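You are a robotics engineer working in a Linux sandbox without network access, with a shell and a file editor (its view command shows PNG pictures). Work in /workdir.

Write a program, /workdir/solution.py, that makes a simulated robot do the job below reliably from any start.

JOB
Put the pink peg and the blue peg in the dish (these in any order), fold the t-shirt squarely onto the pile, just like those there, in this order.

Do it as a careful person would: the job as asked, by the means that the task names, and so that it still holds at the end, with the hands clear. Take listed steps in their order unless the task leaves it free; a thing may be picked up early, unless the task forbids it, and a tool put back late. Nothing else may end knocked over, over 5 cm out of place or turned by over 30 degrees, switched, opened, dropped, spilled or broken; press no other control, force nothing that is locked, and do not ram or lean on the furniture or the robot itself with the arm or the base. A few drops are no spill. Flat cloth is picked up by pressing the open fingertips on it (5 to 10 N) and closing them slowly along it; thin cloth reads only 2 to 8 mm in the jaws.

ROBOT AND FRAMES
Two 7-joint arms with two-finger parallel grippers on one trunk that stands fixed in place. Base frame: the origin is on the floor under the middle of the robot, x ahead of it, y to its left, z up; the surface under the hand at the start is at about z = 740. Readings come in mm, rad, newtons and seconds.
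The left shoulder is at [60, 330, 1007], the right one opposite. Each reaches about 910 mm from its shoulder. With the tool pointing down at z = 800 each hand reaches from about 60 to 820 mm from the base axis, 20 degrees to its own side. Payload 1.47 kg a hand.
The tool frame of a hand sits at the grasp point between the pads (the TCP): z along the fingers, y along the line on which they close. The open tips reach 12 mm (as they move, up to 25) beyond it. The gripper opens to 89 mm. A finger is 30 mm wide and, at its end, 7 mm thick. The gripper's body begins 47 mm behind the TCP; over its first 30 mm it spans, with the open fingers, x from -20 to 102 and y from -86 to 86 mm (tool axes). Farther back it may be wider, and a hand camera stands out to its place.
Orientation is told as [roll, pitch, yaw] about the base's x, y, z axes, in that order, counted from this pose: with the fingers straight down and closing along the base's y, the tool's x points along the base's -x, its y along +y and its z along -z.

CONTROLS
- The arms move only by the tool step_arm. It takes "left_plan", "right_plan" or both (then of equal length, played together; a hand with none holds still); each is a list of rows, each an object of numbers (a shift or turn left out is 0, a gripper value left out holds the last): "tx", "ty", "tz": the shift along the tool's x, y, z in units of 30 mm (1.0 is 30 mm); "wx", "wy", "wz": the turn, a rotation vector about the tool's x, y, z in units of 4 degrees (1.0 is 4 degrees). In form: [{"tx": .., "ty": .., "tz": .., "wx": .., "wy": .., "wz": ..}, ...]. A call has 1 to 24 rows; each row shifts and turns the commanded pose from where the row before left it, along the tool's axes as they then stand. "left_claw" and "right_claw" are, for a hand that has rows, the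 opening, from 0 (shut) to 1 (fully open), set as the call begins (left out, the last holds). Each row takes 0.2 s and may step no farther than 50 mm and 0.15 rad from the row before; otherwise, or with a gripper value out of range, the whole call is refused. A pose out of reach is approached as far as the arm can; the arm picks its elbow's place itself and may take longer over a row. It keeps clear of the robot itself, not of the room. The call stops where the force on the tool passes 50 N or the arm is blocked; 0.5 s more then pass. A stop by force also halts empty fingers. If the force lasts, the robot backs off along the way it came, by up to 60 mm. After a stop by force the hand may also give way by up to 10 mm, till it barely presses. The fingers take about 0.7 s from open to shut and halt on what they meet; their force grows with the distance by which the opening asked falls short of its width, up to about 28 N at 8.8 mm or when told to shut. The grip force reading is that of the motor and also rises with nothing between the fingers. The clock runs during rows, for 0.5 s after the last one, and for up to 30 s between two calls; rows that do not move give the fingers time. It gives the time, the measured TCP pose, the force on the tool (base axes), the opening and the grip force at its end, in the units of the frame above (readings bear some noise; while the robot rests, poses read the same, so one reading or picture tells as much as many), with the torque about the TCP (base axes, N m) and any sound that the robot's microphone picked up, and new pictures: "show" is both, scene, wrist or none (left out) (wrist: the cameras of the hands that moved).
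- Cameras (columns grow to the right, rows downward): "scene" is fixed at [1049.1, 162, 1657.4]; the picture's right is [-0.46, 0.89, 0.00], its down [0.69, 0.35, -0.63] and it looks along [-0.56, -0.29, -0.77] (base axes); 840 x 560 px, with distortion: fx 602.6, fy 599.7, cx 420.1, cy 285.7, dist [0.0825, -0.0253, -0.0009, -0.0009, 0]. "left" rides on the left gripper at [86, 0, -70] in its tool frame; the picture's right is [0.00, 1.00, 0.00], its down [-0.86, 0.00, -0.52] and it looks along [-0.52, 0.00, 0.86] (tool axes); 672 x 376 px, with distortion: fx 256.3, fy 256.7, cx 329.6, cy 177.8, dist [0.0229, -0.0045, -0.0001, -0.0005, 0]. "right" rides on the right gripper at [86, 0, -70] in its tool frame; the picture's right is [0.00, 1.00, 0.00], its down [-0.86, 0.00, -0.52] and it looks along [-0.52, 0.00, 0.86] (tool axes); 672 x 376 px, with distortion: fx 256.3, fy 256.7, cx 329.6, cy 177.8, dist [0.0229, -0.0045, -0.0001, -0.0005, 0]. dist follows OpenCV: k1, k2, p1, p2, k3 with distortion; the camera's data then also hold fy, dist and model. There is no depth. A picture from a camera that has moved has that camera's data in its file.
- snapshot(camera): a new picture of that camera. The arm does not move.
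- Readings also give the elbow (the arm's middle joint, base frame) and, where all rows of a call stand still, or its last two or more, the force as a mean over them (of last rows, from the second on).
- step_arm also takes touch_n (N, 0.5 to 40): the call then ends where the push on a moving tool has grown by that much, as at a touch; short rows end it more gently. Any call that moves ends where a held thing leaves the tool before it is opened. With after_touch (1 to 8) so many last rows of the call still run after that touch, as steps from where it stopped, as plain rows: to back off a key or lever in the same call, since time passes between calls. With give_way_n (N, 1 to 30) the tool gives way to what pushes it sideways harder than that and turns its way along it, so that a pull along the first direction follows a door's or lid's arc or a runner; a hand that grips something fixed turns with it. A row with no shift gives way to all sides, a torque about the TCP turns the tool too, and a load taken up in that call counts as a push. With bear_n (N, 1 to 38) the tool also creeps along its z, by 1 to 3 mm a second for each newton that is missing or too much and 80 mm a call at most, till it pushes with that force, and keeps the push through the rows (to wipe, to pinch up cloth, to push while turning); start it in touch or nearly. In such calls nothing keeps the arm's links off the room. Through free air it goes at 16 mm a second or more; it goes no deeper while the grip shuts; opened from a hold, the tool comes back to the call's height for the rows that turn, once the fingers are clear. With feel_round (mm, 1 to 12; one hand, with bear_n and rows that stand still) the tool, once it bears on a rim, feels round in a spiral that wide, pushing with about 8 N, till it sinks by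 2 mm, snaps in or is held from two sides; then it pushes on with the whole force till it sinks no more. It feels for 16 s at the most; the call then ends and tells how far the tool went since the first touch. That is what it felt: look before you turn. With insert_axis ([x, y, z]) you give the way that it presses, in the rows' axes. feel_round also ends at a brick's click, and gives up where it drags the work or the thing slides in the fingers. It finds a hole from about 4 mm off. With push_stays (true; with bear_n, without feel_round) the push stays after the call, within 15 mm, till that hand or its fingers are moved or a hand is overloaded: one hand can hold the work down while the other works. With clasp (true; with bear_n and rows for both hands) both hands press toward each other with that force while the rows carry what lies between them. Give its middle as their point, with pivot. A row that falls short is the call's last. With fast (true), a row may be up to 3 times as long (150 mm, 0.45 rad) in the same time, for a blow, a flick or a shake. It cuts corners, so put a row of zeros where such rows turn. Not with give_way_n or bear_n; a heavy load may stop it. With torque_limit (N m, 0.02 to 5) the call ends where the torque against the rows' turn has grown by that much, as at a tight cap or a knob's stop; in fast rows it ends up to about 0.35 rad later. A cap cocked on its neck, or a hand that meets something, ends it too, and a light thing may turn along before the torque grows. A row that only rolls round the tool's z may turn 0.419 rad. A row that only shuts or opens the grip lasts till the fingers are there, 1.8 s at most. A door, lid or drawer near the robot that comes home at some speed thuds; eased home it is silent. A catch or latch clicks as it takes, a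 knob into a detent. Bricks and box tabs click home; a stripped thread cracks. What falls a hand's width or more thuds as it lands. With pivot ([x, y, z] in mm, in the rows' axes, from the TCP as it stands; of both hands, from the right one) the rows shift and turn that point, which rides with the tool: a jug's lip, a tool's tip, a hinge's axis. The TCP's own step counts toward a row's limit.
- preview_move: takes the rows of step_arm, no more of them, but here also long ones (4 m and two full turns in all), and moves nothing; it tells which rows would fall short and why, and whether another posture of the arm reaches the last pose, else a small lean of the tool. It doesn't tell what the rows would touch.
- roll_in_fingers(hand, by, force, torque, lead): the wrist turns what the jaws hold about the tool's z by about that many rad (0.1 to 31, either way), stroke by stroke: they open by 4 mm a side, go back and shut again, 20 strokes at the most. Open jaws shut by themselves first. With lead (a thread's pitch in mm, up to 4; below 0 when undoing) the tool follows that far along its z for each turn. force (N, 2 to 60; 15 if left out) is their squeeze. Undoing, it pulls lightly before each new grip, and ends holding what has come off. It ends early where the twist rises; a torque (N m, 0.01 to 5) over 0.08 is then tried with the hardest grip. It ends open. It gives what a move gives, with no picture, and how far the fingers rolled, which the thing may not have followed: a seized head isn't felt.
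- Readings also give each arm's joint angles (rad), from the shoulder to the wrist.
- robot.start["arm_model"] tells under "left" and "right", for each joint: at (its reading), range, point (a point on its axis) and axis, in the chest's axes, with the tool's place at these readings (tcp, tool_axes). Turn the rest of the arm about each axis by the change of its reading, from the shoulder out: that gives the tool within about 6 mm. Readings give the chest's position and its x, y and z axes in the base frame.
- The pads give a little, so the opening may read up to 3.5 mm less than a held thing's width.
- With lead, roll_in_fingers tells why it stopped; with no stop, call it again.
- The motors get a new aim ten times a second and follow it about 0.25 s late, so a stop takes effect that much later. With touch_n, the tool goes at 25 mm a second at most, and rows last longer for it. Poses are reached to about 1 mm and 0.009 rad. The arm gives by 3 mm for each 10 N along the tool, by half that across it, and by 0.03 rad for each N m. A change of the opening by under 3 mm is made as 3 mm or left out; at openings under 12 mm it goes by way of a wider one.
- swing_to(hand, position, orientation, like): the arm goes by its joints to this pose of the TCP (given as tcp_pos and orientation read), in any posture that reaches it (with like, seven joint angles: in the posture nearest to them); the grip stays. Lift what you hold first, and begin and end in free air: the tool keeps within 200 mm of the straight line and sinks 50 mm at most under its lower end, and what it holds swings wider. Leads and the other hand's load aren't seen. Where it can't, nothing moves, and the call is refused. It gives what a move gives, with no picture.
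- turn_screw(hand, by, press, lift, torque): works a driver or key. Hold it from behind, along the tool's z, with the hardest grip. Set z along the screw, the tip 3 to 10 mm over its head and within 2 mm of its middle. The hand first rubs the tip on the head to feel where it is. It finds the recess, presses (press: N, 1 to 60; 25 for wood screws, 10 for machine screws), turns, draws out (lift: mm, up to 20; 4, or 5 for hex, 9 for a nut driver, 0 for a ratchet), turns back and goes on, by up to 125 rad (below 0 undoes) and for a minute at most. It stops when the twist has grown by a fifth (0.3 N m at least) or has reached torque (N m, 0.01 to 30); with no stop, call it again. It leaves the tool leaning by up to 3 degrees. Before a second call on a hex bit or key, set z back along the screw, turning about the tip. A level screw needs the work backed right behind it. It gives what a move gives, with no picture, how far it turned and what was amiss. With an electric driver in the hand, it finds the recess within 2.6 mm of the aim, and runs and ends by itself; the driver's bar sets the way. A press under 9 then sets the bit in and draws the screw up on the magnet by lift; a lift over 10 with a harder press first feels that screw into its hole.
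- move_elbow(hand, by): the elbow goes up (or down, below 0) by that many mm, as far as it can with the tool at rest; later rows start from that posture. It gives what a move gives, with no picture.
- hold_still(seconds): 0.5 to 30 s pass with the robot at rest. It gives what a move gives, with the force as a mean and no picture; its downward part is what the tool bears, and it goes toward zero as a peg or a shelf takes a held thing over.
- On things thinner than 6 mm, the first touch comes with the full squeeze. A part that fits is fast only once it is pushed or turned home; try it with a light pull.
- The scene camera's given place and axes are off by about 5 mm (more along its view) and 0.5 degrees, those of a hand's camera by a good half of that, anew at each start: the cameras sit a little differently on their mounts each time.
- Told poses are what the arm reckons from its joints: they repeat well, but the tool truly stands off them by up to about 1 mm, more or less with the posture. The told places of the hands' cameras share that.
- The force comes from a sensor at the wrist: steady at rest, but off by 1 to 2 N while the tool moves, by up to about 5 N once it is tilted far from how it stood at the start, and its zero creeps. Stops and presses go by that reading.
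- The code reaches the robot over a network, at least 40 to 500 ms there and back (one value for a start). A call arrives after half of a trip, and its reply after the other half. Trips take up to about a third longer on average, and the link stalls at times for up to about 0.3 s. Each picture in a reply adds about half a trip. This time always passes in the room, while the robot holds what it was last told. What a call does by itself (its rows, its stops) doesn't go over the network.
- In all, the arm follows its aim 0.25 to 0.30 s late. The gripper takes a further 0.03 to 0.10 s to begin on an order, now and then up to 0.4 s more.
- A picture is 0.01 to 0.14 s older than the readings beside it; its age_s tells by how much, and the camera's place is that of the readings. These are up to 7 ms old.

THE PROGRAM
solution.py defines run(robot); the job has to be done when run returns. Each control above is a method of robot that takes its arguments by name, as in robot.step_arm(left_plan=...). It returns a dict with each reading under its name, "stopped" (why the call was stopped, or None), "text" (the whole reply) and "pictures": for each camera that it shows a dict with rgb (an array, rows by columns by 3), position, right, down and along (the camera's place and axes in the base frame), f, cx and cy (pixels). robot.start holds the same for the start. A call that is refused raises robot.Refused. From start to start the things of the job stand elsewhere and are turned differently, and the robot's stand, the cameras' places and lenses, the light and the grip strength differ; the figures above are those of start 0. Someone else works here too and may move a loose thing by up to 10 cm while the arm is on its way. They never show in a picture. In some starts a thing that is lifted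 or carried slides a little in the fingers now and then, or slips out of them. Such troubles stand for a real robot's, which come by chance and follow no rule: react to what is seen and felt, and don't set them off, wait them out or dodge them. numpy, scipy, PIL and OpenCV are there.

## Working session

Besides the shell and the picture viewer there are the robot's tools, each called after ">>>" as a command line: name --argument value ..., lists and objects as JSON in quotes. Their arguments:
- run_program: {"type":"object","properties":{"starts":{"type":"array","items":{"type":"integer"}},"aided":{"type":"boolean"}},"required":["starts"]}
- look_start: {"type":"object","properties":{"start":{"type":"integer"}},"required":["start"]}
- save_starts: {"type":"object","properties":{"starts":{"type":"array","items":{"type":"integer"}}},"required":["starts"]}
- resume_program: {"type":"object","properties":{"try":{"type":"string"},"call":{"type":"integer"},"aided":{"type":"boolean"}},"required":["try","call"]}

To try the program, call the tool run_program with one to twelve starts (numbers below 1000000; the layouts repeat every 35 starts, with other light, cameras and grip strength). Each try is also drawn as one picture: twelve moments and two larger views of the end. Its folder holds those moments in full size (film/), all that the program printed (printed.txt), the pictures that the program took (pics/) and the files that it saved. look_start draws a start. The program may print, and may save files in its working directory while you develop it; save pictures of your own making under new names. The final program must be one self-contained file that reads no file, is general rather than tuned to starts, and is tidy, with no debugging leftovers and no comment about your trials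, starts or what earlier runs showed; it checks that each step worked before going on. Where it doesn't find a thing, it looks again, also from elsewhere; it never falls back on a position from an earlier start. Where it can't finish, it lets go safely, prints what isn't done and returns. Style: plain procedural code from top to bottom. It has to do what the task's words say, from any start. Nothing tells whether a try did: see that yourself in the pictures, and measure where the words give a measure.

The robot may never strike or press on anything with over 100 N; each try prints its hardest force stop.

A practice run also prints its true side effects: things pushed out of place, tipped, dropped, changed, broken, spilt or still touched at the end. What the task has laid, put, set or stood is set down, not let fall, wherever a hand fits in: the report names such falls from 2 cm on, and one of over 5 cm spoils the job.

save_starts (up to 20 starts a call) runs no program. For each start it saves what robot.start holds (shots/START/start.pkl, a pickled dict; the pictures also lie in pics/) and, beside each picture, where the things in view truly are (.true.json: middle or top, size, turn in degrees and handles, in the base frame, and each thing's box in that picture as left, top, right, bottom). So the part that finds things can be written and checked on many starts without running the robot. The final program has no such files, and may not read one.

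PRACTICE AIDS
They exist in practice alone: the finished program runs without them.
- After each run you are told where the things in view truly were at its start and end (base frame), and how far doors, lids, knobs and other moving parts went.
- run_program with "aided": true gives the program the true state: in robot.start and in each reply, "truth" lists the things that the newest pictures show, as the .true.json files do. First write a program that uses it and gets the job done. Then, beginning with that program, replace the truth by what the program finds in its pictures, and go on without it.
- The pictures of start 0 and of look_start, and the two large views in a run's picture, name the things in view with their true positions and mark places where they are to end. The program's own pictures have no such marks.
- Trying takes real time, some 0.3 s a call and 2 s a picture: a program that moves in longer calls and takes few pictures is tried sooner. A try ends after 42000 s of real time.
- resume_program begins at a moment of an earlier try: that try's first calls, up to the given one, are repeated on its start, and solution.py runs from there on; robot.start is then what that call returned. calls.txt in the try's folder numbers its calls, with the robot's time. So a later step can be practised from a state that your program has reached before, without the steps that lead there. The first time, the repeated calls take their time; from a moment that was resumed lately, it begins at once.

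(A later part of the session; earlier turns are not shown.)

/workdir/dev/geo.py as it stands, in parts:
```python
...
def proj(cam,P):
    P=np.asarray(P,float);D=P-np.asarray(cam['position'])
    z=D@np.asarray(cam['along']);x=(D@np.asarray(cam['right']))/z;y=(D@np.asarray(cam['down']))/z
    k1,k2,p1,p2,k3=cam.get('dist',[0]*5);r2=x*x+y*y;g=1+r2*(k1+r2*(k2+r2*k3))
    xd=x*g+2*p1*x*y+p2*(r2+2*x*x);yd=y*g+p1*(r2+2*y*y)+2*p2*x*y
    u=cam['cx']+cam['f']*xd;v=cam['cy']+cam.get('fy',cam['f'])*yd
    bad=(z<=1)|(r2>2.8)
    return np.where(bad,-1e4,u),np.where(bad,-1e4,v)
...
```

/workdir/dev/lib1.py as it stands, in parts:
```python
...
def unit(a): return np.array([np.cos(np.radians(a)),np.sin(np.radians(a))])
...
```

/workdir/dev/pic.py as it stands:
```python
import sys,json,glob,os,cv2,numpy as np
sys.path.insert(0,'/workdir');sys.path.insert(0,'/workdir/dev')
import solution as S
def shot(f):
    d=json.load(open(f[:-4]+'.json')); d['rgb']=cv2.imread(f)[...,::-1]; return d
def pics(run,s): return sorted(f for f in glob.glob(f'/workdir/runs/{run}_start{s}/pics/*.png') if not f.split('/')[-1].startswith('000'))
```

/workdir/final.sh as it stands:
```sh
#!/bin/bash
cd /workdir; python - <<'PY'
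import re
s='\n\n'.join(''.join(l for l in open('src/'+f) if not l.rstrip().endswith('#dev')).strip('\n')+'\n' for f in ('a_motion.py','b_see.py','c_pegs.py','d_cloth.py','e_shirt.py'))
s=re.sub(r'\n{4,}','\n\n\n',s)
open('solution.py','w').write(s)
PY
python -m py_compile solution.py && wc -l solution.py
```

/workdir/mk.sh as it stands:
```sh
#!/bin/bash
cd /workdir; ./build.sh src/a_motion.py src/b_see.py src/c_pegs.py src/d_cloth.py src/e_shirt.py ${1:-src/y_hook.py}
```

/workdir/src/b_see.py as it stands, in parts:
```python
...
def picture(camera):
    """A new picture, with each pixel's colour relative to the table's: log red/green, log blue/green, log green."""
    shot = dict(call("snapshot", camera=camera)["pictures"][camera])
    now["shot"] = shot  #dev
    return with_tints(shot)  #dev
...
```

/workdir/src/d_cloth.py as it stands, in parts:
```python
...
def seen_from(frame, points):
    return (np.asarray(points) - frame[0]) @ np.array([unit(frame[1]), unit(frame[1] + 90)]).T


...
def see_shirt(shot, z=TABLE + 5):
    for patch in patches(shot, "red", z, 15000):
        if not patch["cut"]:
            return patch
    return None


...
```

View /workdir/viz/a.jpg

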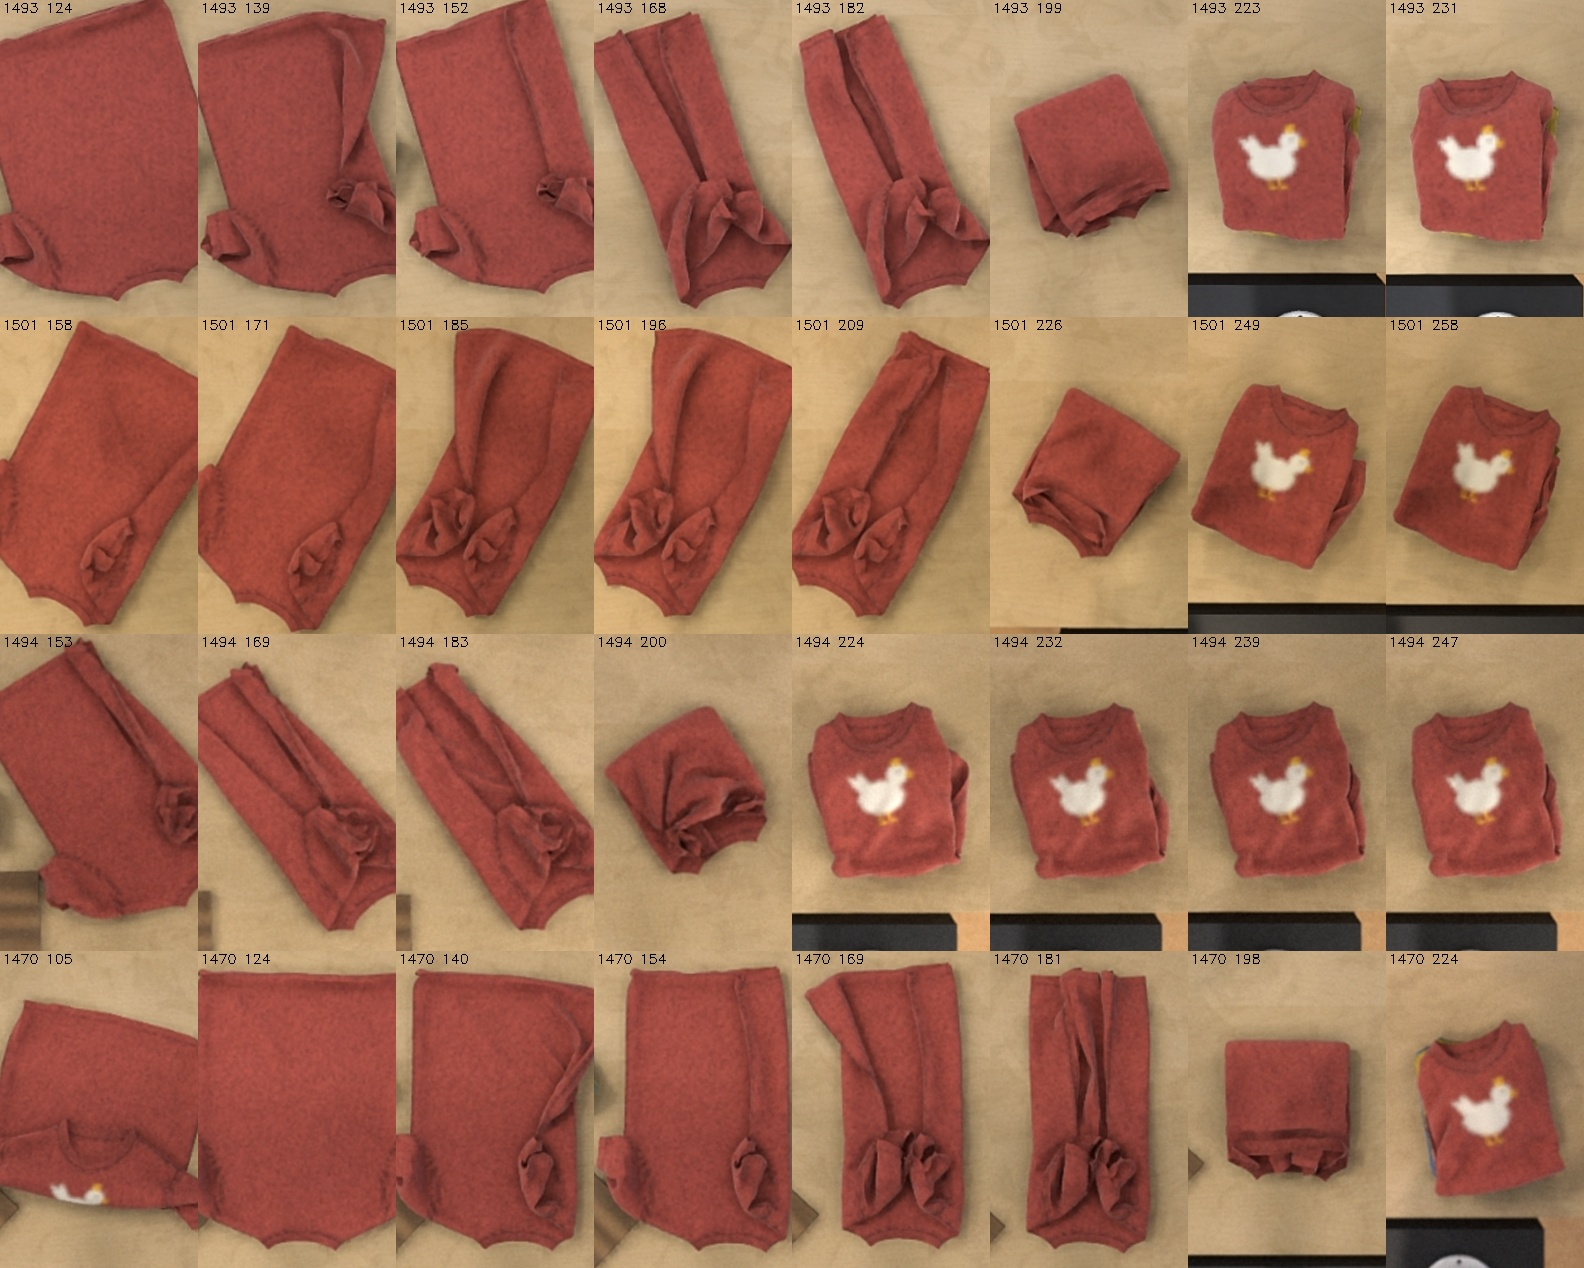

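```bash
cd /workdir && cp solution.py /workdir/v15_final.py && ./mk.sh && (T="STRIP PACKET END SIDE BULGE HELD NECK" timeout 500 python dev/rep2.py 095 1493 1501 1494 1470 1473 1476 1480 1483 1489 1490 1496 1503 2>&1 | cut -c1-230); ./final.sh; cmp solution.py v15_final.py
```

```text
built
== 1493
NECK [-214.7, 48.0] [-216.2, -51.9] -202.6
NECK [-214.7, 48.0] [-216.2, -51.9] -202.6
HELD -1 [133, 130, 128, 121, 117, 113, 100, 100]
SIDE -1 2 True [-69.3, 175.6] [551.9, -17.3] 17.0 [124, 198, 208, 161, 161, 160, 160] [98, 99, 83, 81, 97, 132, 125] 851.0
SIDE -1 3 True [163.1, 142.8] [551.9, -17.3] 17.0 [124, 198, 208, 161, 160, 160, 160] [98, 99, 85, 84, 88, 88, 88] 851.0
HELD 1 [111, 112, 112, 112, 111, 112, 111, 110, 109, 108, 107, 108, 108]
SIDE 1 2 True [-83.8, 212.4] [553.6, -22.7] 18.9 [80, 76, 77, 78, 82, 84, 88] [96, 100, 85, 84, 87, 88, 89] 851.0
SIDE 1 3 True [205.8, 85.7] [550.7, -14.3] 22.1 [81, 81, 82, 82, 81, 78, 66] [78, 100, 84, 83, 88, 88, 88] 851.0
STRIP [551.0, -15.1] 25.0 -203.6 230.5 49.9 -95.9 [231.2, 220.8]
PACKET [556.2, -26.6] 18.9 215.9 [209.4, 208.1, 199.2, 190.4, 180.9] PILE [356.0, -320.2] -4.9 [353.0, -319.0, 771.0] -96.0 slant 25.0
END [-107.1, -90.3] [130.0, 117.7] [-80, -83, -83, -84, -84, -90, -86, -73] [91, 95, 101, 107, 110, 114, 116, 115] 851.0 [353.0, -319.0, 771.0] -96.0
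BULGE 16.1 [53.0, 103.1] 11.4 [30.0, -78.8]
END [-107.3, -90.3] [130.0, 113.4] [-80, -83, -83, -84, -84, -90, -86, -73] [91, 95, 101, 105, 108, 112, 111, 107] 851.0 [353.0, -319.0, 771.0] -96.0
BULGE 10.7 [30.7, 102.7] 11.4 [30.0, -78.8]
Not done with the t-shirt: laying it squarely on the pile failed.
== 1501
NECK [-208.4, 33.8] [-210.2, -61.0] -197.7
NECK [-208.4, 33.8] [-210.2, -61.0] -197.7
HELD -1 [94, 96, 98, 98, 97, 97, 98, 99, 99, 99, 99, 99, 99]
SIDE -1 2 True [-116.3, 188.3] [493.7, 373.3] -25.3 [102, 179, 190, 161, 159, 157, 157] [85, 92, 94, 100, 109, 119, 145] 851.0
SIDE -1 3 True [185.8, 142.2] [493.7, 373.3] -26.2 [102, 179, 186, 161, 159, 157, 157] [88, 94, 96, 99, 97, 92, 87] 851.0
HELD 1 [97, 97, 95, 94, 92, 90, 90, 89, 89, 88, 88, 87, 89]
SIDE 1 2 True [-75.4, 182.4] [493.7, 373.3] -26.2 [91, 93, 88, 89, 102, 132, 148] [87, 94, 96, 100, 97, 92, 86] 851.0
SIDE 1 3 True [168.9, 146.9] [494.1, 374.1] -26.2 [90, 93, 88, 90, 101, 133, 151] [88, 94, 97, 100, 97, 92, 86] 851.0
SIDE 1 3 True [172.9, 146.1] [494.2, 374.4] -25.1 [92, 94, 89, 89, 86, 78, 70] [85, 93, 96, 100, 98, 92, 85] 851.0
STRIP [491.7, 369.1] -28.5 -209.4 216.8 90.6 -67.1 [205.8, 211.6]
PACKET [488.2, 362.6] -33.7 217.2 [176.9, 184.2, 187.5, 194.7, 200.8] PILE [375.1, 50.9] -22.7 [378.0, 53.0, 771.0] -114.0 slant 0.0
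END [-107.9, -116.7] [125.3, 95.9] [-92, -97, -103, -108, -112, -116, -113, -106] [92, 93, 93, 94, 94, 95, 95, 94] 851.0 [378.0, 53.0, 771.0] -114.0
BULGE 5.5 [70.6, 89.9] 32.6 [37.9, -83.3]
END [-107.9, -105.4] [125.3, 96.2] [-94, -98, -102, -104, -101, -99, -96, -92] [92, 93, 93, 94, 94, 95, 95, 95] 851.0 [378.0, 53.0, 771.0] -114.0
BULGE 5.6 [70.6, 89.9] 17.7 [28.0, -84.0]
== 1494
NECK [-214.7, 44.0] [-215.1, -60.1] -201.6
NECK [-214.7, 44.0] [-215.1, -60.1] -201.6
HELD -1 [101, 103, 106, 107, 106, 106, 102, 101, 100, 98, 98, 96, 96]
SIDE -1 2 True [-104.9, 195.1] [507.4, -8.1] 27.5 [121, 188, 204, 164, 162, 160, 158] [88, 96, 91, 88, 106, 135, 132] 851.0
SIDE -1 3 True [142.2, 137.0] [507.4, -8.1] 32.9 [62, 179, 214, 163, 161, 159, 158] [75, 100, 95, 90, 80, 67, 55] 851.0
HELD 1 [115, 115, 117, 118, 120, 120, 122, 122, 121, 120, 121, 121, 121]
SIDE 1 2 True [-69.2, 207.7] [508.8, -10.2] 33.8 [63, 83, 84, 87, 92, 94, 98] [76, 99, 96, 90, 81, 67, 54] 851.0
SIDE 1 3 True [218.9, 95.5] [509.0, -10.6] 31.3 [45, 83, 87, 89, 93, 95, 89] [-45, 95, 97, 90, 82, 70, 54] 851.0
STRIP [508.9, -10.4] 35.5 -180.7 247.6 71.9 -64.8 [235.0, 236.4]
PACKET [516.5, -21.1] 31.4 222.5 [177.0, 198.0, 197.2, 193.1, 193.8] PILE [361.7, -352.6] 10.3 [364.0, -353.0, 771.0] -80.0 slant 22.5
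END [-117.6, -119.1] [124.4, 101.4] [-94, -100, -106, -110, -115, -119, -109, -93] [90, 90, 91, 93, 96, 100, 101, 99] 851.0 [364.0, -353.0, 771.0] -80.0
BULGE 16.2 [65.9, 84.1] 32.9 [16.3, -86.6]
END [-117.3, -102.1] [124.8, 104.3] [-93, -98, -102, -97, -89, -84, -86, -85] [92, 94, 95, 95, 99, 102, 103, 101] 851.0 [364.0, -353.0, 771.0] -80.0
BULGE 15.7 [65.9, 87.7] 16.4 [-28.9, -85.4]
END [-117.8, -98.4] [123.2, 103.8] [-93, -96, -94, -93, -97, -92, -88, -87] [90, 92, 94, 95, 99, 102, 103, 101] 851.0 [364.0, -353.0, 771.0] -80.0
BULGE 15.3 [64.5, 88.0] 14.2 [0.5, -84.1]
END [-117.3, -98.4] [123.2, 99.1] [-91, -96, -94, -94, -97, -92, -88, -87] [94, 94, 95, 95, 96, 98, 97, 93] 851.0 [364.0, -353.0, 771.0] -80.0
BULGE 9.3 [49.8, 88.9] 14.2 [10.4, -83.7]
== 1470
NECK [-209.5, 47.0] [-211.0, -53.0] -200.0
NECK [-209.5, 47.0] [-211.0, -53.0] -200.0
HELD -1 [96, 96, 98, 96, 96, 96, 94, 94, 94, 94, 94, 94, 94]
SIDE -1 2 True [-88.3, 186.5] [484.0, 22.9] 0.3 [109, 185, 203, 161, 160, 158, 158] [86, 92, 90, 90, 105, 139, 145] 851.0
SIDE -1 3 True [166.0, 152.4] [484.0, 22.9] 0.3 [107, 185, 201, 161, 158, 158, 156] [88, 94, 92, 92, 91, 89, 85] 851.0
HELD 1 [101, 101, 101, 103, 103, 103, 103, 103, 101, 101, 99, 99, 99]
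SIDE 1 2 True [-76.3, 195.0] [484.0, 22.9] 0.3 [91, 91, 87, 91, 92, 110, 146] [90, 94, 92, 92, 91, 89, 85] 851.0
SIDE 1 3 True [176.1, 140.0] [484.0, 23.6] -2.3 [75, 87, 84, 86, 90, 93, 95] [94, 100, 96, 93, 91, 91, 84] 851.0
STRIP [483.8, 19.5] -1.1 -200.9 224.8 94.5 -81.8 [210.8, 213.4]
PACKET [483.9, 23.2] 1.0 214.1 [184.1, 190.1, 188.1, 190.1, 190.1] PILE [350.9, -370.2] 9.5 [353.0, -369.0, 771.0] -82.0 slant 25.0
END [-118.5, -97.0] [112.9, 86.5] [-92, -95, -92, -90, -91, -90, -90, -86] [80, 79, 80, 82, 81, 82, 86, 83] 851.0 [353.0, -369.0, 771.0] -82.0
BULGE 8.2 [48.9, 78.1] 7.0 [69.3, -80.8]
== 1473
NECK [-212.7, 40.9] [-214.2, -54.1] -201.0
NECK [-212.7, 40.9] [-214.2, -54.1] -201.0
HELD -1 [112, 114, 112, 110, 108, 108, 106, 104, 100, 99, 101, 99, 97]
SIDE -1 2 True [-103.6, 180.3] [487.0, -102.3] 0.6 [120, 197, 202, 164, 161, 159, 158] [87, 94, 89, 87, 114, 143, 133] 851.0
SIDE -1 3 True [164.8, 147.3] [487.0, -102.3] 0.6 [118, 197, 202, 162, 161, 159, 158] [87, 94, 89, 87, 88, 89, 85] 851.0
HELD 1 [95, 97, 97, 97, 95, 95, 95, 95, 95, 95, 96, 96, 96]
SIDE 1 2 True [-89.6, 200.4] [487.0, -104.5] 1.4 [92, 91, 88, 88, 91, 109, 146] [85, 94, 90, 87, 89, 88, 85] 851.0
SIDE 1 3 True [175.4, 139.7] [487.0, -104.5] 1.4 [92, 91, 90, 88, 89, 89, 86] [85, 94, 90, 89, 89, 88, 85] 851.0
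STRIP [487.0, -104.5] 1.4 -216.3 223.4 83.6 -84.5 [214.7, 213.5]
PACKET [487.1, -99.2] -0.5 208.6 [180.0, 186.0, 188.0, 182.0, 180.0] PILE [383.1, -489.4] -3.6 [384.0, -492.0, 771.0] -95.0 slant 75.0
END [-105.5, -93.2] [122.1, 95.3] [-83, -84, -87, -90, -90, -91, -92, -93] [88, 89, 91, 92, 93, 94, 94, 93] 851.0 [384.0, -492.0, 771.0] -95.0
BULGE 4.9 [79.3, 91.1] 8.5 [73.9, -84.8]
== 1476
NECK [-216.0, 47.1] [-216.9, -56.2] -205.5
NECK [-216.0, 47.1] [-216.9, -56.2] -205.5
HELD -1 [112, 113, 112, 112, 110, 105, 100, 102, 102, 103, 103, 103, 102]
SIDE -1 2 True [-97.9, 188.8] [484.3, 226.1] -14.1 [124, 187, 202, 163, 162, 162, 160] [86, 89, 89, 88, 106, 126, 155] 851.0
SIDE -1 3 True [171.4, 150.6] [484.3, 226.1] -14.1 [124, 187, 203, 163, 162, 162, 160] [84, 89, 88, 86, 88, 87, 82] 851.0
HELD 1 [95, 96, 97, 97, 97, 97, 96, 97, 96, 96, 95, 94, 95]
SIDE 1 2 True [-96.6, 196.1] [484.0, 225.0] -13.4 [94, 93, 87, 85, 84, 108, 123] [83, 89, 90, 86, 88, 88, 81] 851.0
SIDE 1 3 True [162.4, 129.9] [484.0, 225.0] -13.4 [95, 94, 89, 87, 87, 88, 84] [82, 89, 89, 86, 89, 88, 81] 851.0
STRIP [484.0, 224.9] -14.5 -217.7 220.8 87.5 -77.0 [210.4, 211.9]
PACKET [483.8, 224.0] -16.8 223.3 [182.9, 188.5, 187.9, 184.7, 186.6] PILE [391.6, -108.7] 4.7 [396.0, -109.0, 771.0] -86.0 slant 0.0
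END [-116.8, -100.0] [127.1, 100.4] [-81, -86, -92, -98, -99, -97, -94, -88] [89, 92, 94, 94, 97, 99, 99, 98] 851.0 [396.0, -109.0, 771.0] -86.0
BULGE 8.4 [63.0, 92.4] 19.7 [25.1, -80.2]
END [-116.3, -92.9] [127.3, 100.7] [-81, -84, -90, -92, -89, -87, -86, -84] [91, 92, 94, 94, 97, 99, 99, 98] 851.0 [396.0, -109.0, 771.0] -86.0
BULGE 8.8 [63.2, 92.5] 12.4 [-10.4, -80.5]
== 1480
NECK [-212.3, 39.7] [-215.8, -56.3] -201.6
NECK [-212.3, 39.7] [-215.8, -56.3] -201.6
HELD -1 [89, 87, 87, 85, 84, 84, 88, 93, 91, 81, 81, 88, 92]
SIDE -1 2 True [-117.0, 174.3] [487.5, -66.5] 0.7 [118, 196, 207, 160, 159, 158, 156] [89, 87, 84, 101, 120, 145, 155] 851.0
SIDE -1 3 True [170.1, 153.5] [487.5, -68.5] 0.7 [118, 198, 209, 160, 159, 158, 156] [85, 85, 86, 87, 88, 87, 79] 851.0
HELD 1 [100, 102, 102, 102, 104, 104, 105, 105, 105, 107, 107, 109, 109]
SIDE 1 2 True [-90.3, 212.9] [487.6, -72.2] 2.0 [90, 92, 94, 100, 106, 114, 117] [83, 85, 87, 87, 88, 86, 80] 851.0
SIDE 1 3 True [200.0, 115.4] [487.6, -72.2] 2.0 [92, 96, 94, 94, 94, 86, 77] [77, 83, 85, 87, 88, 86, 78] 851.0
STRIP [487.5, -68.6] 0.9 -210.3 218.1 75.7 -78.2 [203.4, 211.7]
PACKET [487.6, -62.6] -1.4 220.7 [174.1, 180.1, 180.0, 184.1, 188.1] PILE [390.5, -447.5] -16.5 [387.0, -454.0, 771.0] -108.0 slant 75.0
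END [-102.5, -88.3] [126.4, 108.1] [-87, -85, -87, -88, -87, -87, -86, -83] [92, 96, 100, 103, 104, 107, 107, 106] 851.0 [387.0, -454.0, 771.0] -108.0
BULGE 10.5 [58.7, 98.5] 7.8 [59.5, -78.1]
== 1483
NECK [-209.8, 41.4] [-212.2, -55.6] -198.4
NECK [-209.8, 41.4] [-212.2, -55.6] -198.4
HELD -1 [88, 88, 89, 89, 89, 88, 89, 88, 89, 88, 88, 87, 85]
SIDE -1 2 True [-109.5, 182.2] [550.5, 25.6] 9.7 [115, 184, 199, 162, 161, 160, 160] [90, 95, 93, 97, 115, 136, 157] 851.0
SIDE -1 3 True [170.8, 152.0] [551.1, 22.1] 9.5 [114, 186, 201, 163, 162, 160, 160] [85, 89, 86, 87, 82, 81, 80] 851.0
HELD 1 [99, 100, 100, 101, 100, 99, 100, 98, 98, 97, 95, 95, 96]
SIDE 1 2 True [-94.9, 200.5] [551.4, 20.6] 10.2 [96, 94, 89, 87, 84, 109, 129] [84, 89, 87, 86, 82, 81, 80] 851.0
SIDE 1 3 True [163.2, 134.0] [551.4, 20.6] 10.0 [95, 94, 89, 87, 86, 88, 83] [84, 89, 85, 86, 82, 82, 80] 851.0
STRIP [551.4, 20.5] 8.7 -210.8 221.5 87.0 -75.7 [211.6, 211.2]
PACKET [553.2, 9.2] 1.9 215.0 [184.2, 184.2, 182.2, 178.2, 176.2] PILE [416.9, -327.4] -21.0 [417.0, -334.0, 771.0] -112.0 slant 42.5
END [-113.9, -85.5] [110.2, 98.7] [-78, -79, -79, -81, -82, -85, -84, -79] [95, 95, 96, 95, 96, 98, 97, 91] 851.0 [417.0, -334.0, 771.0] -112.0
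BULGE 10.9 [48.2, 86.8] 8.1 [43.2, -77.2]
== 1489
NECK [-211.0, 37.9] [-211.0, -60.4] -197.6
NECK [-211.0, 37.9] [-211.0, -60.4] -197.6
HELD -1 [90, 90, 90, 89, 88, 89, 90, 89, 88, 89, 90, 89, 90]
SIDE -1 2 True [-100.6, 176.7] [488.2, -170.2] 5.3 [107, 207, 212, 161, 161, 160, 154] [89, 91, 90, 100, 115, 133, 155] 851.0
SIDE -1 3 True [181.4, 150.3] [488.2, -170.9] 4.0 [111, 211, 207, 161, 161, 159, 154] [90, 93, 91, 95, 87, 85, 80] 851.0
HELD 1 [96, 97, 98, 98, 97, 98, 100, 101, 100, 102, 103, 104, 103]
SIDE 1 2 True [-102.2, 219.8] [488.5, -175.1] 5.5 [88, 89, 89, 95, 98, 102, 106] [88, 91, 91, 95, 87, 85, 80] 851.0
SIDE 1 3 True [202.1, 103.5] [488.4, -173.7] 6.2 [83, 95, 91, 96, 93, 85, 78] [79, 84, 88, 93, 91, 85, 76] 851.0
STRIP [488.3, -172.7] 4.4 -201.3 226.7 84.9 -67.1 [209.4, 220.6]
PACKET [488.1, -170.3] 5.4 213.0 [176.9, 183.1, 183.1, 183.3, 191.2] PILE [366.7, -479.9] 22.9 [411.0, -578.0, 771.0] -71.0 slant 40.0
END [-109.6, -98.5] [121.2, 99.5] [-97, -96, -95, -94, -95, -95, -93, -92] [84, 81, 82, 84, 84, 91, 93, 98] 851.0 [411.0, -578.0, 771.0] -71.0
BULGE 11.6 [61.3, 87.8] 5.5 [77.5, -86.1]
END [-114.1, -26.3] [117.7, 165.7] [-24, -26, -23, -23, -24, -24, -24, -22] [158, 154, 153, 154, 156, 160, 160, 164] 851.0 [411.0, -578.0, 771.0] -71.0
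END [-116.7, -102.1] [114.8, 92.2] [-99, -100, -100, -99, -101, -101, -101, -99] [80, 77, 77, 78, 78, 85, 87, 91] 851.0 [411.0, -578.0, 771.0] -71.0
== 1490
NECK [-209.4, 46.2] [-212.9, -50.8] -200.9
NECK [-209.4, 46.2] [-212.9, -50.8] -200.9
HELD -1 [102, 104, 104, 104, 104, 103, 99, 95, 95, 94, 94, 92, 92]
SIDE -1 2 True [-89.8, 193.2] [486.8, 51.3] 1.1 [110, 186, 199, 160, 161, 158, 157] [86, 89, 86, 87, 110, 145, 126] 851.0
SIDE -1 3 True [159.7, 153.0] [486.8, 51.3] 1.1 [110, 186, 197, 160, 161, 158, 157] [86, 89, 86, 85, 84, 81, 78] 851.0
HELD 1 [103, 103, 101, 101, 100, 100, 98, 96, 92, 93, 91, 93, 93]
SIDE 1 2 True [-55.8, 191.0] [486.8, 51.3] 1.1 [94, 92, 87, 88, 93, 106, 141] [84, 89, 86, 85, 84, 81, 76] 851.0
SIDE 1 3 True [176.6, 135.6] [486.8, 51.3] 1.1 [94, 92, 89, 90, 93, 94, 91] [84, 89, 86, 85, 84, 81, 78] 851.0
STRIP [486.7, 54.0] 1.1 -209.8 222.3 88.4 -79.7 [214.6, 212.2]
PACKET [486.9, 53.3] -2.1 214.1 [188.2, 188.3, 184.3, 180.3, 182.2] PILE [430.2, -362.6] -26.6 [430.0, -371.0, 771.0] -117.0 slant 55.0
END [-115.8, -88.5] [118.5, 100.2] [-83, -84, -82, -85, -86, -87, -88, -84] [94, 95, 94, 96, 97, 99, 100, 98] 851.0 [430.0, -371.0, 771.0] -117.0
BULGE 6.9 [63.2, 93.7] 8.6 [55.3, -79.6]
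Not done with the t-shirt: spreading it failed.
== 1496
== 1503
NECK [-211.5, 42.2] [-211.8, -56.8] -197.8
NECK [-211.5, 42.2] [-211.8, -56.8] -197.8
HELD -1 [98, 97, 96, 95, 94, 94, 93, 92, 92, 92, 92, 93, 94]
SIDE -1 2 True [-85.3, 181.2] [512.3, 78.9] 16.6 [112, 192, 198, 161, 161, 158, 158] [95, 98, 93, 95, 104, 125, 150] 851.0
SIDE -1 3 True [170.4, 145.2] [512.3, 79.0] 17.5 [109, 193, 199, 161, 160, 158, 158] [91, 95, 91, 91, 90, 90, 91] 851.0
HELD 1 [80, 80, 81, 81, 81, 81, 81, 81, 82, 82, 82, 82, 82]
SIDE 1 2 True [-94.4, 193.6] [512.3, 79.0] 17.5 [81, 82, 83, 84, 86, 118, 149] [91, 95, 92, 91, 90, 90, 89] 851.0
SIDE 1 3 True [177.3, 143.4] [512.2, 79.3] 17.0 [79, 81, 83, 84, 87, 90, 84] [93, 97, 93, 92, 90, 90, 90] 851.0
STRIP [513.1, 76.2] 19.2 -211.7 225.3 78.5 -94.8 [219.3, 211.2]
PACKET [517.9, 62.4] 14.7 210.6 [183.8, 187.7, 189.6, 188.2, 180.5] PILE [377.4, -280.1] -22.2 [375.0, -276.0, 771.0] -110.0 slant 27.5
END [-107.5, -98.0] [118.2, 95.7] [-86, -85, -89, -92, -94, -97, -96, -88] [91, 92, 92, 94, 93, 94, 95, 95] 851.0 [375.0, -276.0, 771.0] -110.0
BULGE 5.7 [68.2, 89.8] 14.3 [37.2, -83.5]
END [-107.2, -90.7] [117.4, 96.0] [-87, -87, -88, -89, -90, -88, -86, -84] [91, 92, 93, 94, 93, 95, 95, 95] 851.0 [375.0, -276.0, 771.0] -110.0
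BULGE 6.0 [68.2, 89.8] 6.1 [46.2, -83.4]
1124 solution.py
```

```bash
cd /workdir && cat dev/zoom.py dev/zv.py src/z_on.py; grep -n "^[A-Z_, ]* = " src/*.py
```

```text
# zoom.py run start x y angle z pic... : top views in a given frame
import sys;sys.path.insert(0,'/workdir/dev')
from halfstat import *
run,s=sys.argv[1:3]; x,y,a,z=map(float,sys.argv[3:7]); T=[]
for n in sys.argv[7:]:
    f=[f for f in pics(run,s) if f.split('/')[-1].startswith(n)][0]
    im=rect(S.with_tints(shot(f)),(np.array([x,y]),a),z=z,a=(250,-250),w=170); im=np.clip(im*1.3,0,255).astype('u1')
    for c in (-90,0,90): cv2.line(im,(170+c,0),(170+c,12),(0,0,0))
    cv2.putText(im,n,(2,24),0,.5,(0,0,0),1); T.append(im)
cv2.imwrite('/workdir/viz/a.jpg',np.hstack(T))
# zv.py runs : z*.png and y_a*.png of resumed runs side by side
import sys,glob,cv2,numpy as np,os
T=[]
for r in sys.argv[1:]:
    d=glob.glob(f'/workdir/runs/{r}_start*')[0]
    for f in sorted(glob.glob(d+'/y_*.png'))*(os.environ.get('Y')=='1')+sorted(glob.glob(d+'/z*.png')):
        im=cv2.imread(f); H=485
        if 'y_' in f: im=im[:,130:540]
        im=cv2.resize(im,None,fx=H/im.shape[0],fy=H/im.shape[0],interpolation=cv2.INTER_CUBIC); im=np.clip(im*1.25,0,255).astype('u1')
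        cv2.putText(im,r+' '+f.split('/')[-1][:-4],(2,14),0,.5,(0,0,0),1); T.append(im)
rows=[[]]
for t in T:
    if sum(x.shape[1] for x in rows[-1])+t.shape[1]>1750: rows.append([])
    rows[-1].append(t)
W=max(sum(x.shape[1] for x in r) for r in rows)
cv2.imwrite('/workdir/viz/a.jpg',np.vstack([np.pad(np.hstack(r),((0,0),(0,W-sum(x.shape[1] for x in r)),(0,0))) for r in rows]))
def shots(tag, cams=("left", "right")):
    for c in cams:
        cv2.imwrite(f"y_{tag}_{c}.png", call("snapshot", camera=c)["pictures"][c]["rgb"][..., ::-1])

def variant():
    lines = open("/workdir/queue.txt").read().strip().split("\n")
    open("/workdir/queue.txt", "w").write("\n".join(lines[1:]))
    note("VARIANT", lines[0])
    return eval("dict(%s)" % lines[0])

def top_view(frame, name, a=(250, -235), w=170):
    shot = look(frame[0])
    al, ac = np.meshgrid(np.arange(a[0], a[1], -1.), np.arange(w, -w, -1.), indexing="ij")
    xy = frame[0] + al[..., None] * unit(frame[1]) + ac[..., None] * unit(frame[1] + 90)
    cells = ((xy - CORNER) / CELL).astype("f4")
    im = cv2.remap(np.nan_to_num(flatten(shot, shot["rgb"].astype("f4"), 748)), cells[..., 0], cells[..., 1], cv2.INTER_CUBIC)
    cv2.imwrite(name, np.clip(im, 0, 255).astype("u1")[..., ::-1])
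    return see_shirt(shot)["outline"]

def dev_hook(robot):
    now["tag"] = "side"
    v = variant()
    (frame, side, grip, goal, opening, rest), outline, things, collar, hem, now["mat"] = pickle.load(open("/workdir/dev/side_%d.pkl" % start_no(), "rb"))
    env = dict(hem=hem, g=grip, to=goal)
    at = lambda along, across, up: [*place_in(frame, along, side * across), TABLE + up]
    inward = -side * unit(frame[1] + 90)
    hand = min(BOTH, key=lambda hand: max(reach_to(hand, at(*grip, 0)), reach_to(hand, at(*goal, 0)) - 70, 690) - side * OUTWARD[hand])
    if "sweep" in v:
        push(hand, [at(*p) for p in eval(v["sweep"], env)], frame[1], v.get("slant", 20), 0)
        outline = top_view(frame, "z0.png")
        grip = env["g"] = side_grip(frame, outline, side, np.arange(hem - 90, hem - 8, 4), 5, things)
        if grip[1] < 125: return True
        goal = goal[0], 17
    if "grip" in v: grip = env["g"] = eval(v["grip"], env)
    note("GRIP", hand, np.array(grip), np.array(goal))
    if pinch({hand: (place_in(frame, grip[0], side * grip[1]), frame[1])}, v.get("open", opening), thick=25):
        route = [at(*p) for p in eval(v["route"], env)] if "route" in v else gable(hand, place_in(frame, goal[0], side * goal[1]), rest)
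        carry({hand: route}, {hand: frame[1]}, step=35)
    let_go([hand], v.get("stroke", 8) * inward, 30)
    top_view(frame, "z1.png")
    return True
src/a_motion.py:13:BOTH = ("left", "right")
src/a_motion.py:14:OTHER = {"left": "right", "right": "left"}
src/a_motion.py:15:OUTWARD = {"left": 1, "right": -1}
src/a_motion.py:16:UPRIGHT = {"left": 0.0, "right": 0.0}
src/a_motion.py:17:SHOULDER = {"left": np.array([60.0, 330.0, 1007.0]), "right": np.array([60.0, -330.0, 1007.0])}
src/a_motion.py:18:UPPER_ARM, FOREARM, WRIST_REACH = 297.7, 351.2, 624.0
src/a_motion.py:19:TOOL_DOWN = np.diag([-1.0, 1.0, -1.0])
src/a_motion.py:20:FULL_OPENING = 89.0
src/a_motion.py:22:TABLE = 740.0
src/a_motion.py:23:CLEAR = TABLE + 165                     # a hand passes over everything on the table at this height
src/a_motion.py:24:NEAR_LIMIT = 265.0                      # no cloth is laid nearer to the robot
src/a_motion.py:25:CELL, CORNER, MAP_SIZE = 2.0, np.array([150.0, -1000.0]), (450, 1100)  # the grid of the table's maps
src/a_motion.py:27:PILE_LENGTH, PILE_WIDTH, PILE_TOP = 229.0, 189.0, TABLE + 42
src/a_motion.py:28:INSET = 9.0                             # how far inside its tip a sleeve is pinched
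src/a_motion.py:29:CREASE = 89.0                           # the side creases' distance from the middle line
src/a_motion.py:30:HEM_GRIP, HEM_GOAL = 136.0, 5.0         # how far out a hem's corner is pinched unless it has tipped in, and is laid
src/a_motion.py:31:FOLD_AT = 237.0                         # the cross fold's distance from the collar
src/a_motion.py:32:GRIP_HALF, TOE = 46.0, 11.0             # half the hands' distance on the packet, and their lean toward each other
src/a_motion.py:33:TOE_IN = 6.0                            # their further lean, which keeps the hanging flaps shut
src/a_motion.py:35:PEG_GRIPS = [(35, 3), (35, 3), (26, 5), (26, 8), (35, 3)]  # opening and push; narrow ones fit beside the other peg
src/a_motion.py:36:PACKET_GRIPS = [(44, 3.6), (52, 3.6), (52, 0.8)]           # opening, and the least thickness to be held
src/z_lay.py:18:    T = v.get("toe", TOE)
```

```bash
cd /workdir && cat runs/095_start1496/printed.txt; cat > dev/strips.py <<'EOF'
# strips.py run start:x:y:ang ... : the last strip view and the packet view in the strip's frame
import sys;sys.path.insert(0,'/workdir/dev')
from pic import *
def tints(sh):
    S.call=lambda *a,**k:{"pictures":{"c":sh}}
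    return S.picture("c")
def top(c,fr,a,w,z=750,k=1.0):
    al,ac=np.meshgrid(np.arange(a[0],a[1],-1/k),np.arange(w,-w,-1/k),indexing='ij')
    xy=fr[0]+al[...,None]*S.unit(fr[1])+ac[...,None]*S.unit(fr[1]+90)
    Pp=np.dstack([xy,al*0+z])-c['position']
    u,v,dd=(Pp@np.array(c[x]) for x in ('right','down','along')); u/=dd; v/=dd; r2=u*u+v*v; k1,k2=c['dist'][:2]; rad=1+r2*(k1+r2*k2)
    im=cv2.remap(np.ascontiguousarray(c['rgb']),(c['cx']+c['f']*u*rad).astype('f4'),(c['cy']+c['fy']*v*rad).astype('f4'),cv2.INTER_CUBIC)
    g=im[...,0].astype('f4'); m=np.median(g[g.shape[0]//3:2*g.shape[0]//3,g.shape[1]//3:2*g.shape[1]//3])
    o=np.clip((g/m-1)*330+150,0,255).astype('u1'); o=np.dstack([o,o,o]); o[(im[...,1]>0.62*im[...,0])]=(200,230,240)
    return np.ascontiguousarray(o)
run=sys.argv[1]; T=[]
for a in sys.argv[2:]:
    s,x,y,ang=a.split(':'); fr=(np.array([float(x),float(y)]),float(ang)); got=[]
    for f in pics(run,s)[::-1]:
        c=tints(shot(f)); p=S.see_shirt(c,755)
        if p is None or c['position'][2]<1100 or np.hypot(*(p['middle']-fr[0]))>160: continue
        got.append((f,c))
        if len(got)==2: break
    A=top(got[1][1],fr,(250,-225),112); B=top(got[0][1],fr,(50,-235),112,760)
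    cv2.putText(A,s,(2,12),0,0.45,(0,0,255),1)
    for im in (A,B):
        for c in (-89,0,89): cv2.line(im,(112+c,0),(112+c,im.shape[0]),(0,0,255),1) if c else cv2.line(im,(112,0),(112,14),(0,0,255),1)
    T.append(np.vstack([A,B]))
n=6
while len(T)%n: T.append(T[0]*0)
cv2.imwrite('/workdir/viz/a.jpg',np.vstack([np.hstack(T[i:i+n]) for i in range(0,len(T),n)]))
EOF
rm -f viz/a.jpg; python dev/strips.py 095 1501:491.7:369.1:-28.5 1494:508.9:-10.4:35.5 1476:484:224.9:-14.5 1503:513.1:76.2:19.2 1493:551:-15.1:25 1470:483.8:19.5:-1.1 1473:487:-104.5:1.4 1480:487.5:-68.6:0.9 1483:551.4:20.5:8.7 1489:488.3:-172.7:4.4 1490:486.7:54:1.1
```

```text
(no output)
```

View /workdir/viz/a.jpg

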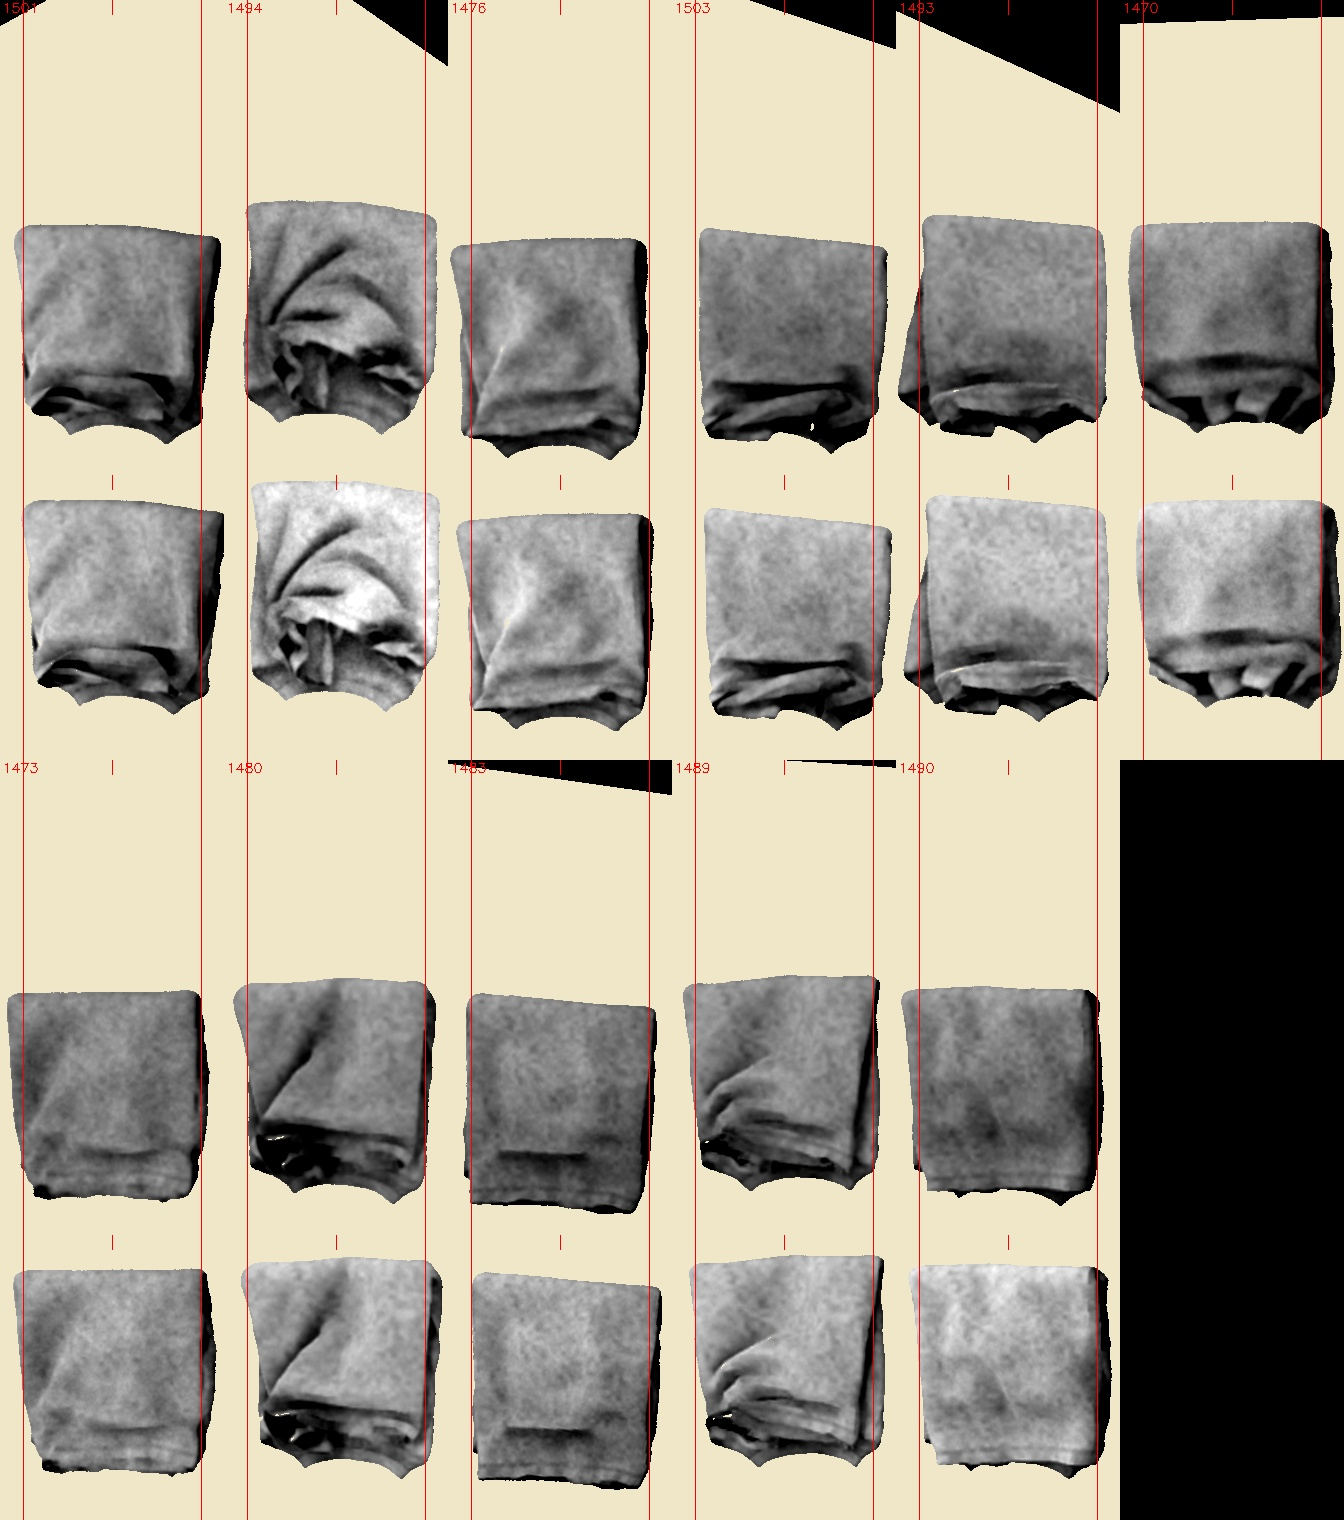

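```bash
cd /workdir && python - <<'EOF'
s=open('dev/strips.py').read()
s=s.replace("        got.append((f,c))\n","        L=np.ptp(S.seen_from(fr,p['outline'])[:,0])\n        if (L>380)!=(len(got)==1): continue\n        got.append((f,c))\n")
open('dev/strips.py','w').write(s)
EOF
rm -f viz/a.jpg; python dev/strips.py 095 1501:491.7:369.1:-28.5 1494:508.9:-10.4:35.5 1476:484:224.9:-14.5 1503:513.1:76.2:19.2 1493:551:-15.1:25 1470:483.8:19.5:-1.1 1473:487:-104.5:1.4 1480:487.5:-68.6:0.9 1483:551.4:20.5:8.7 1489:488.3:-172.7:4.4 1490:486.7:54:1.1
```

```text
(no output)
```

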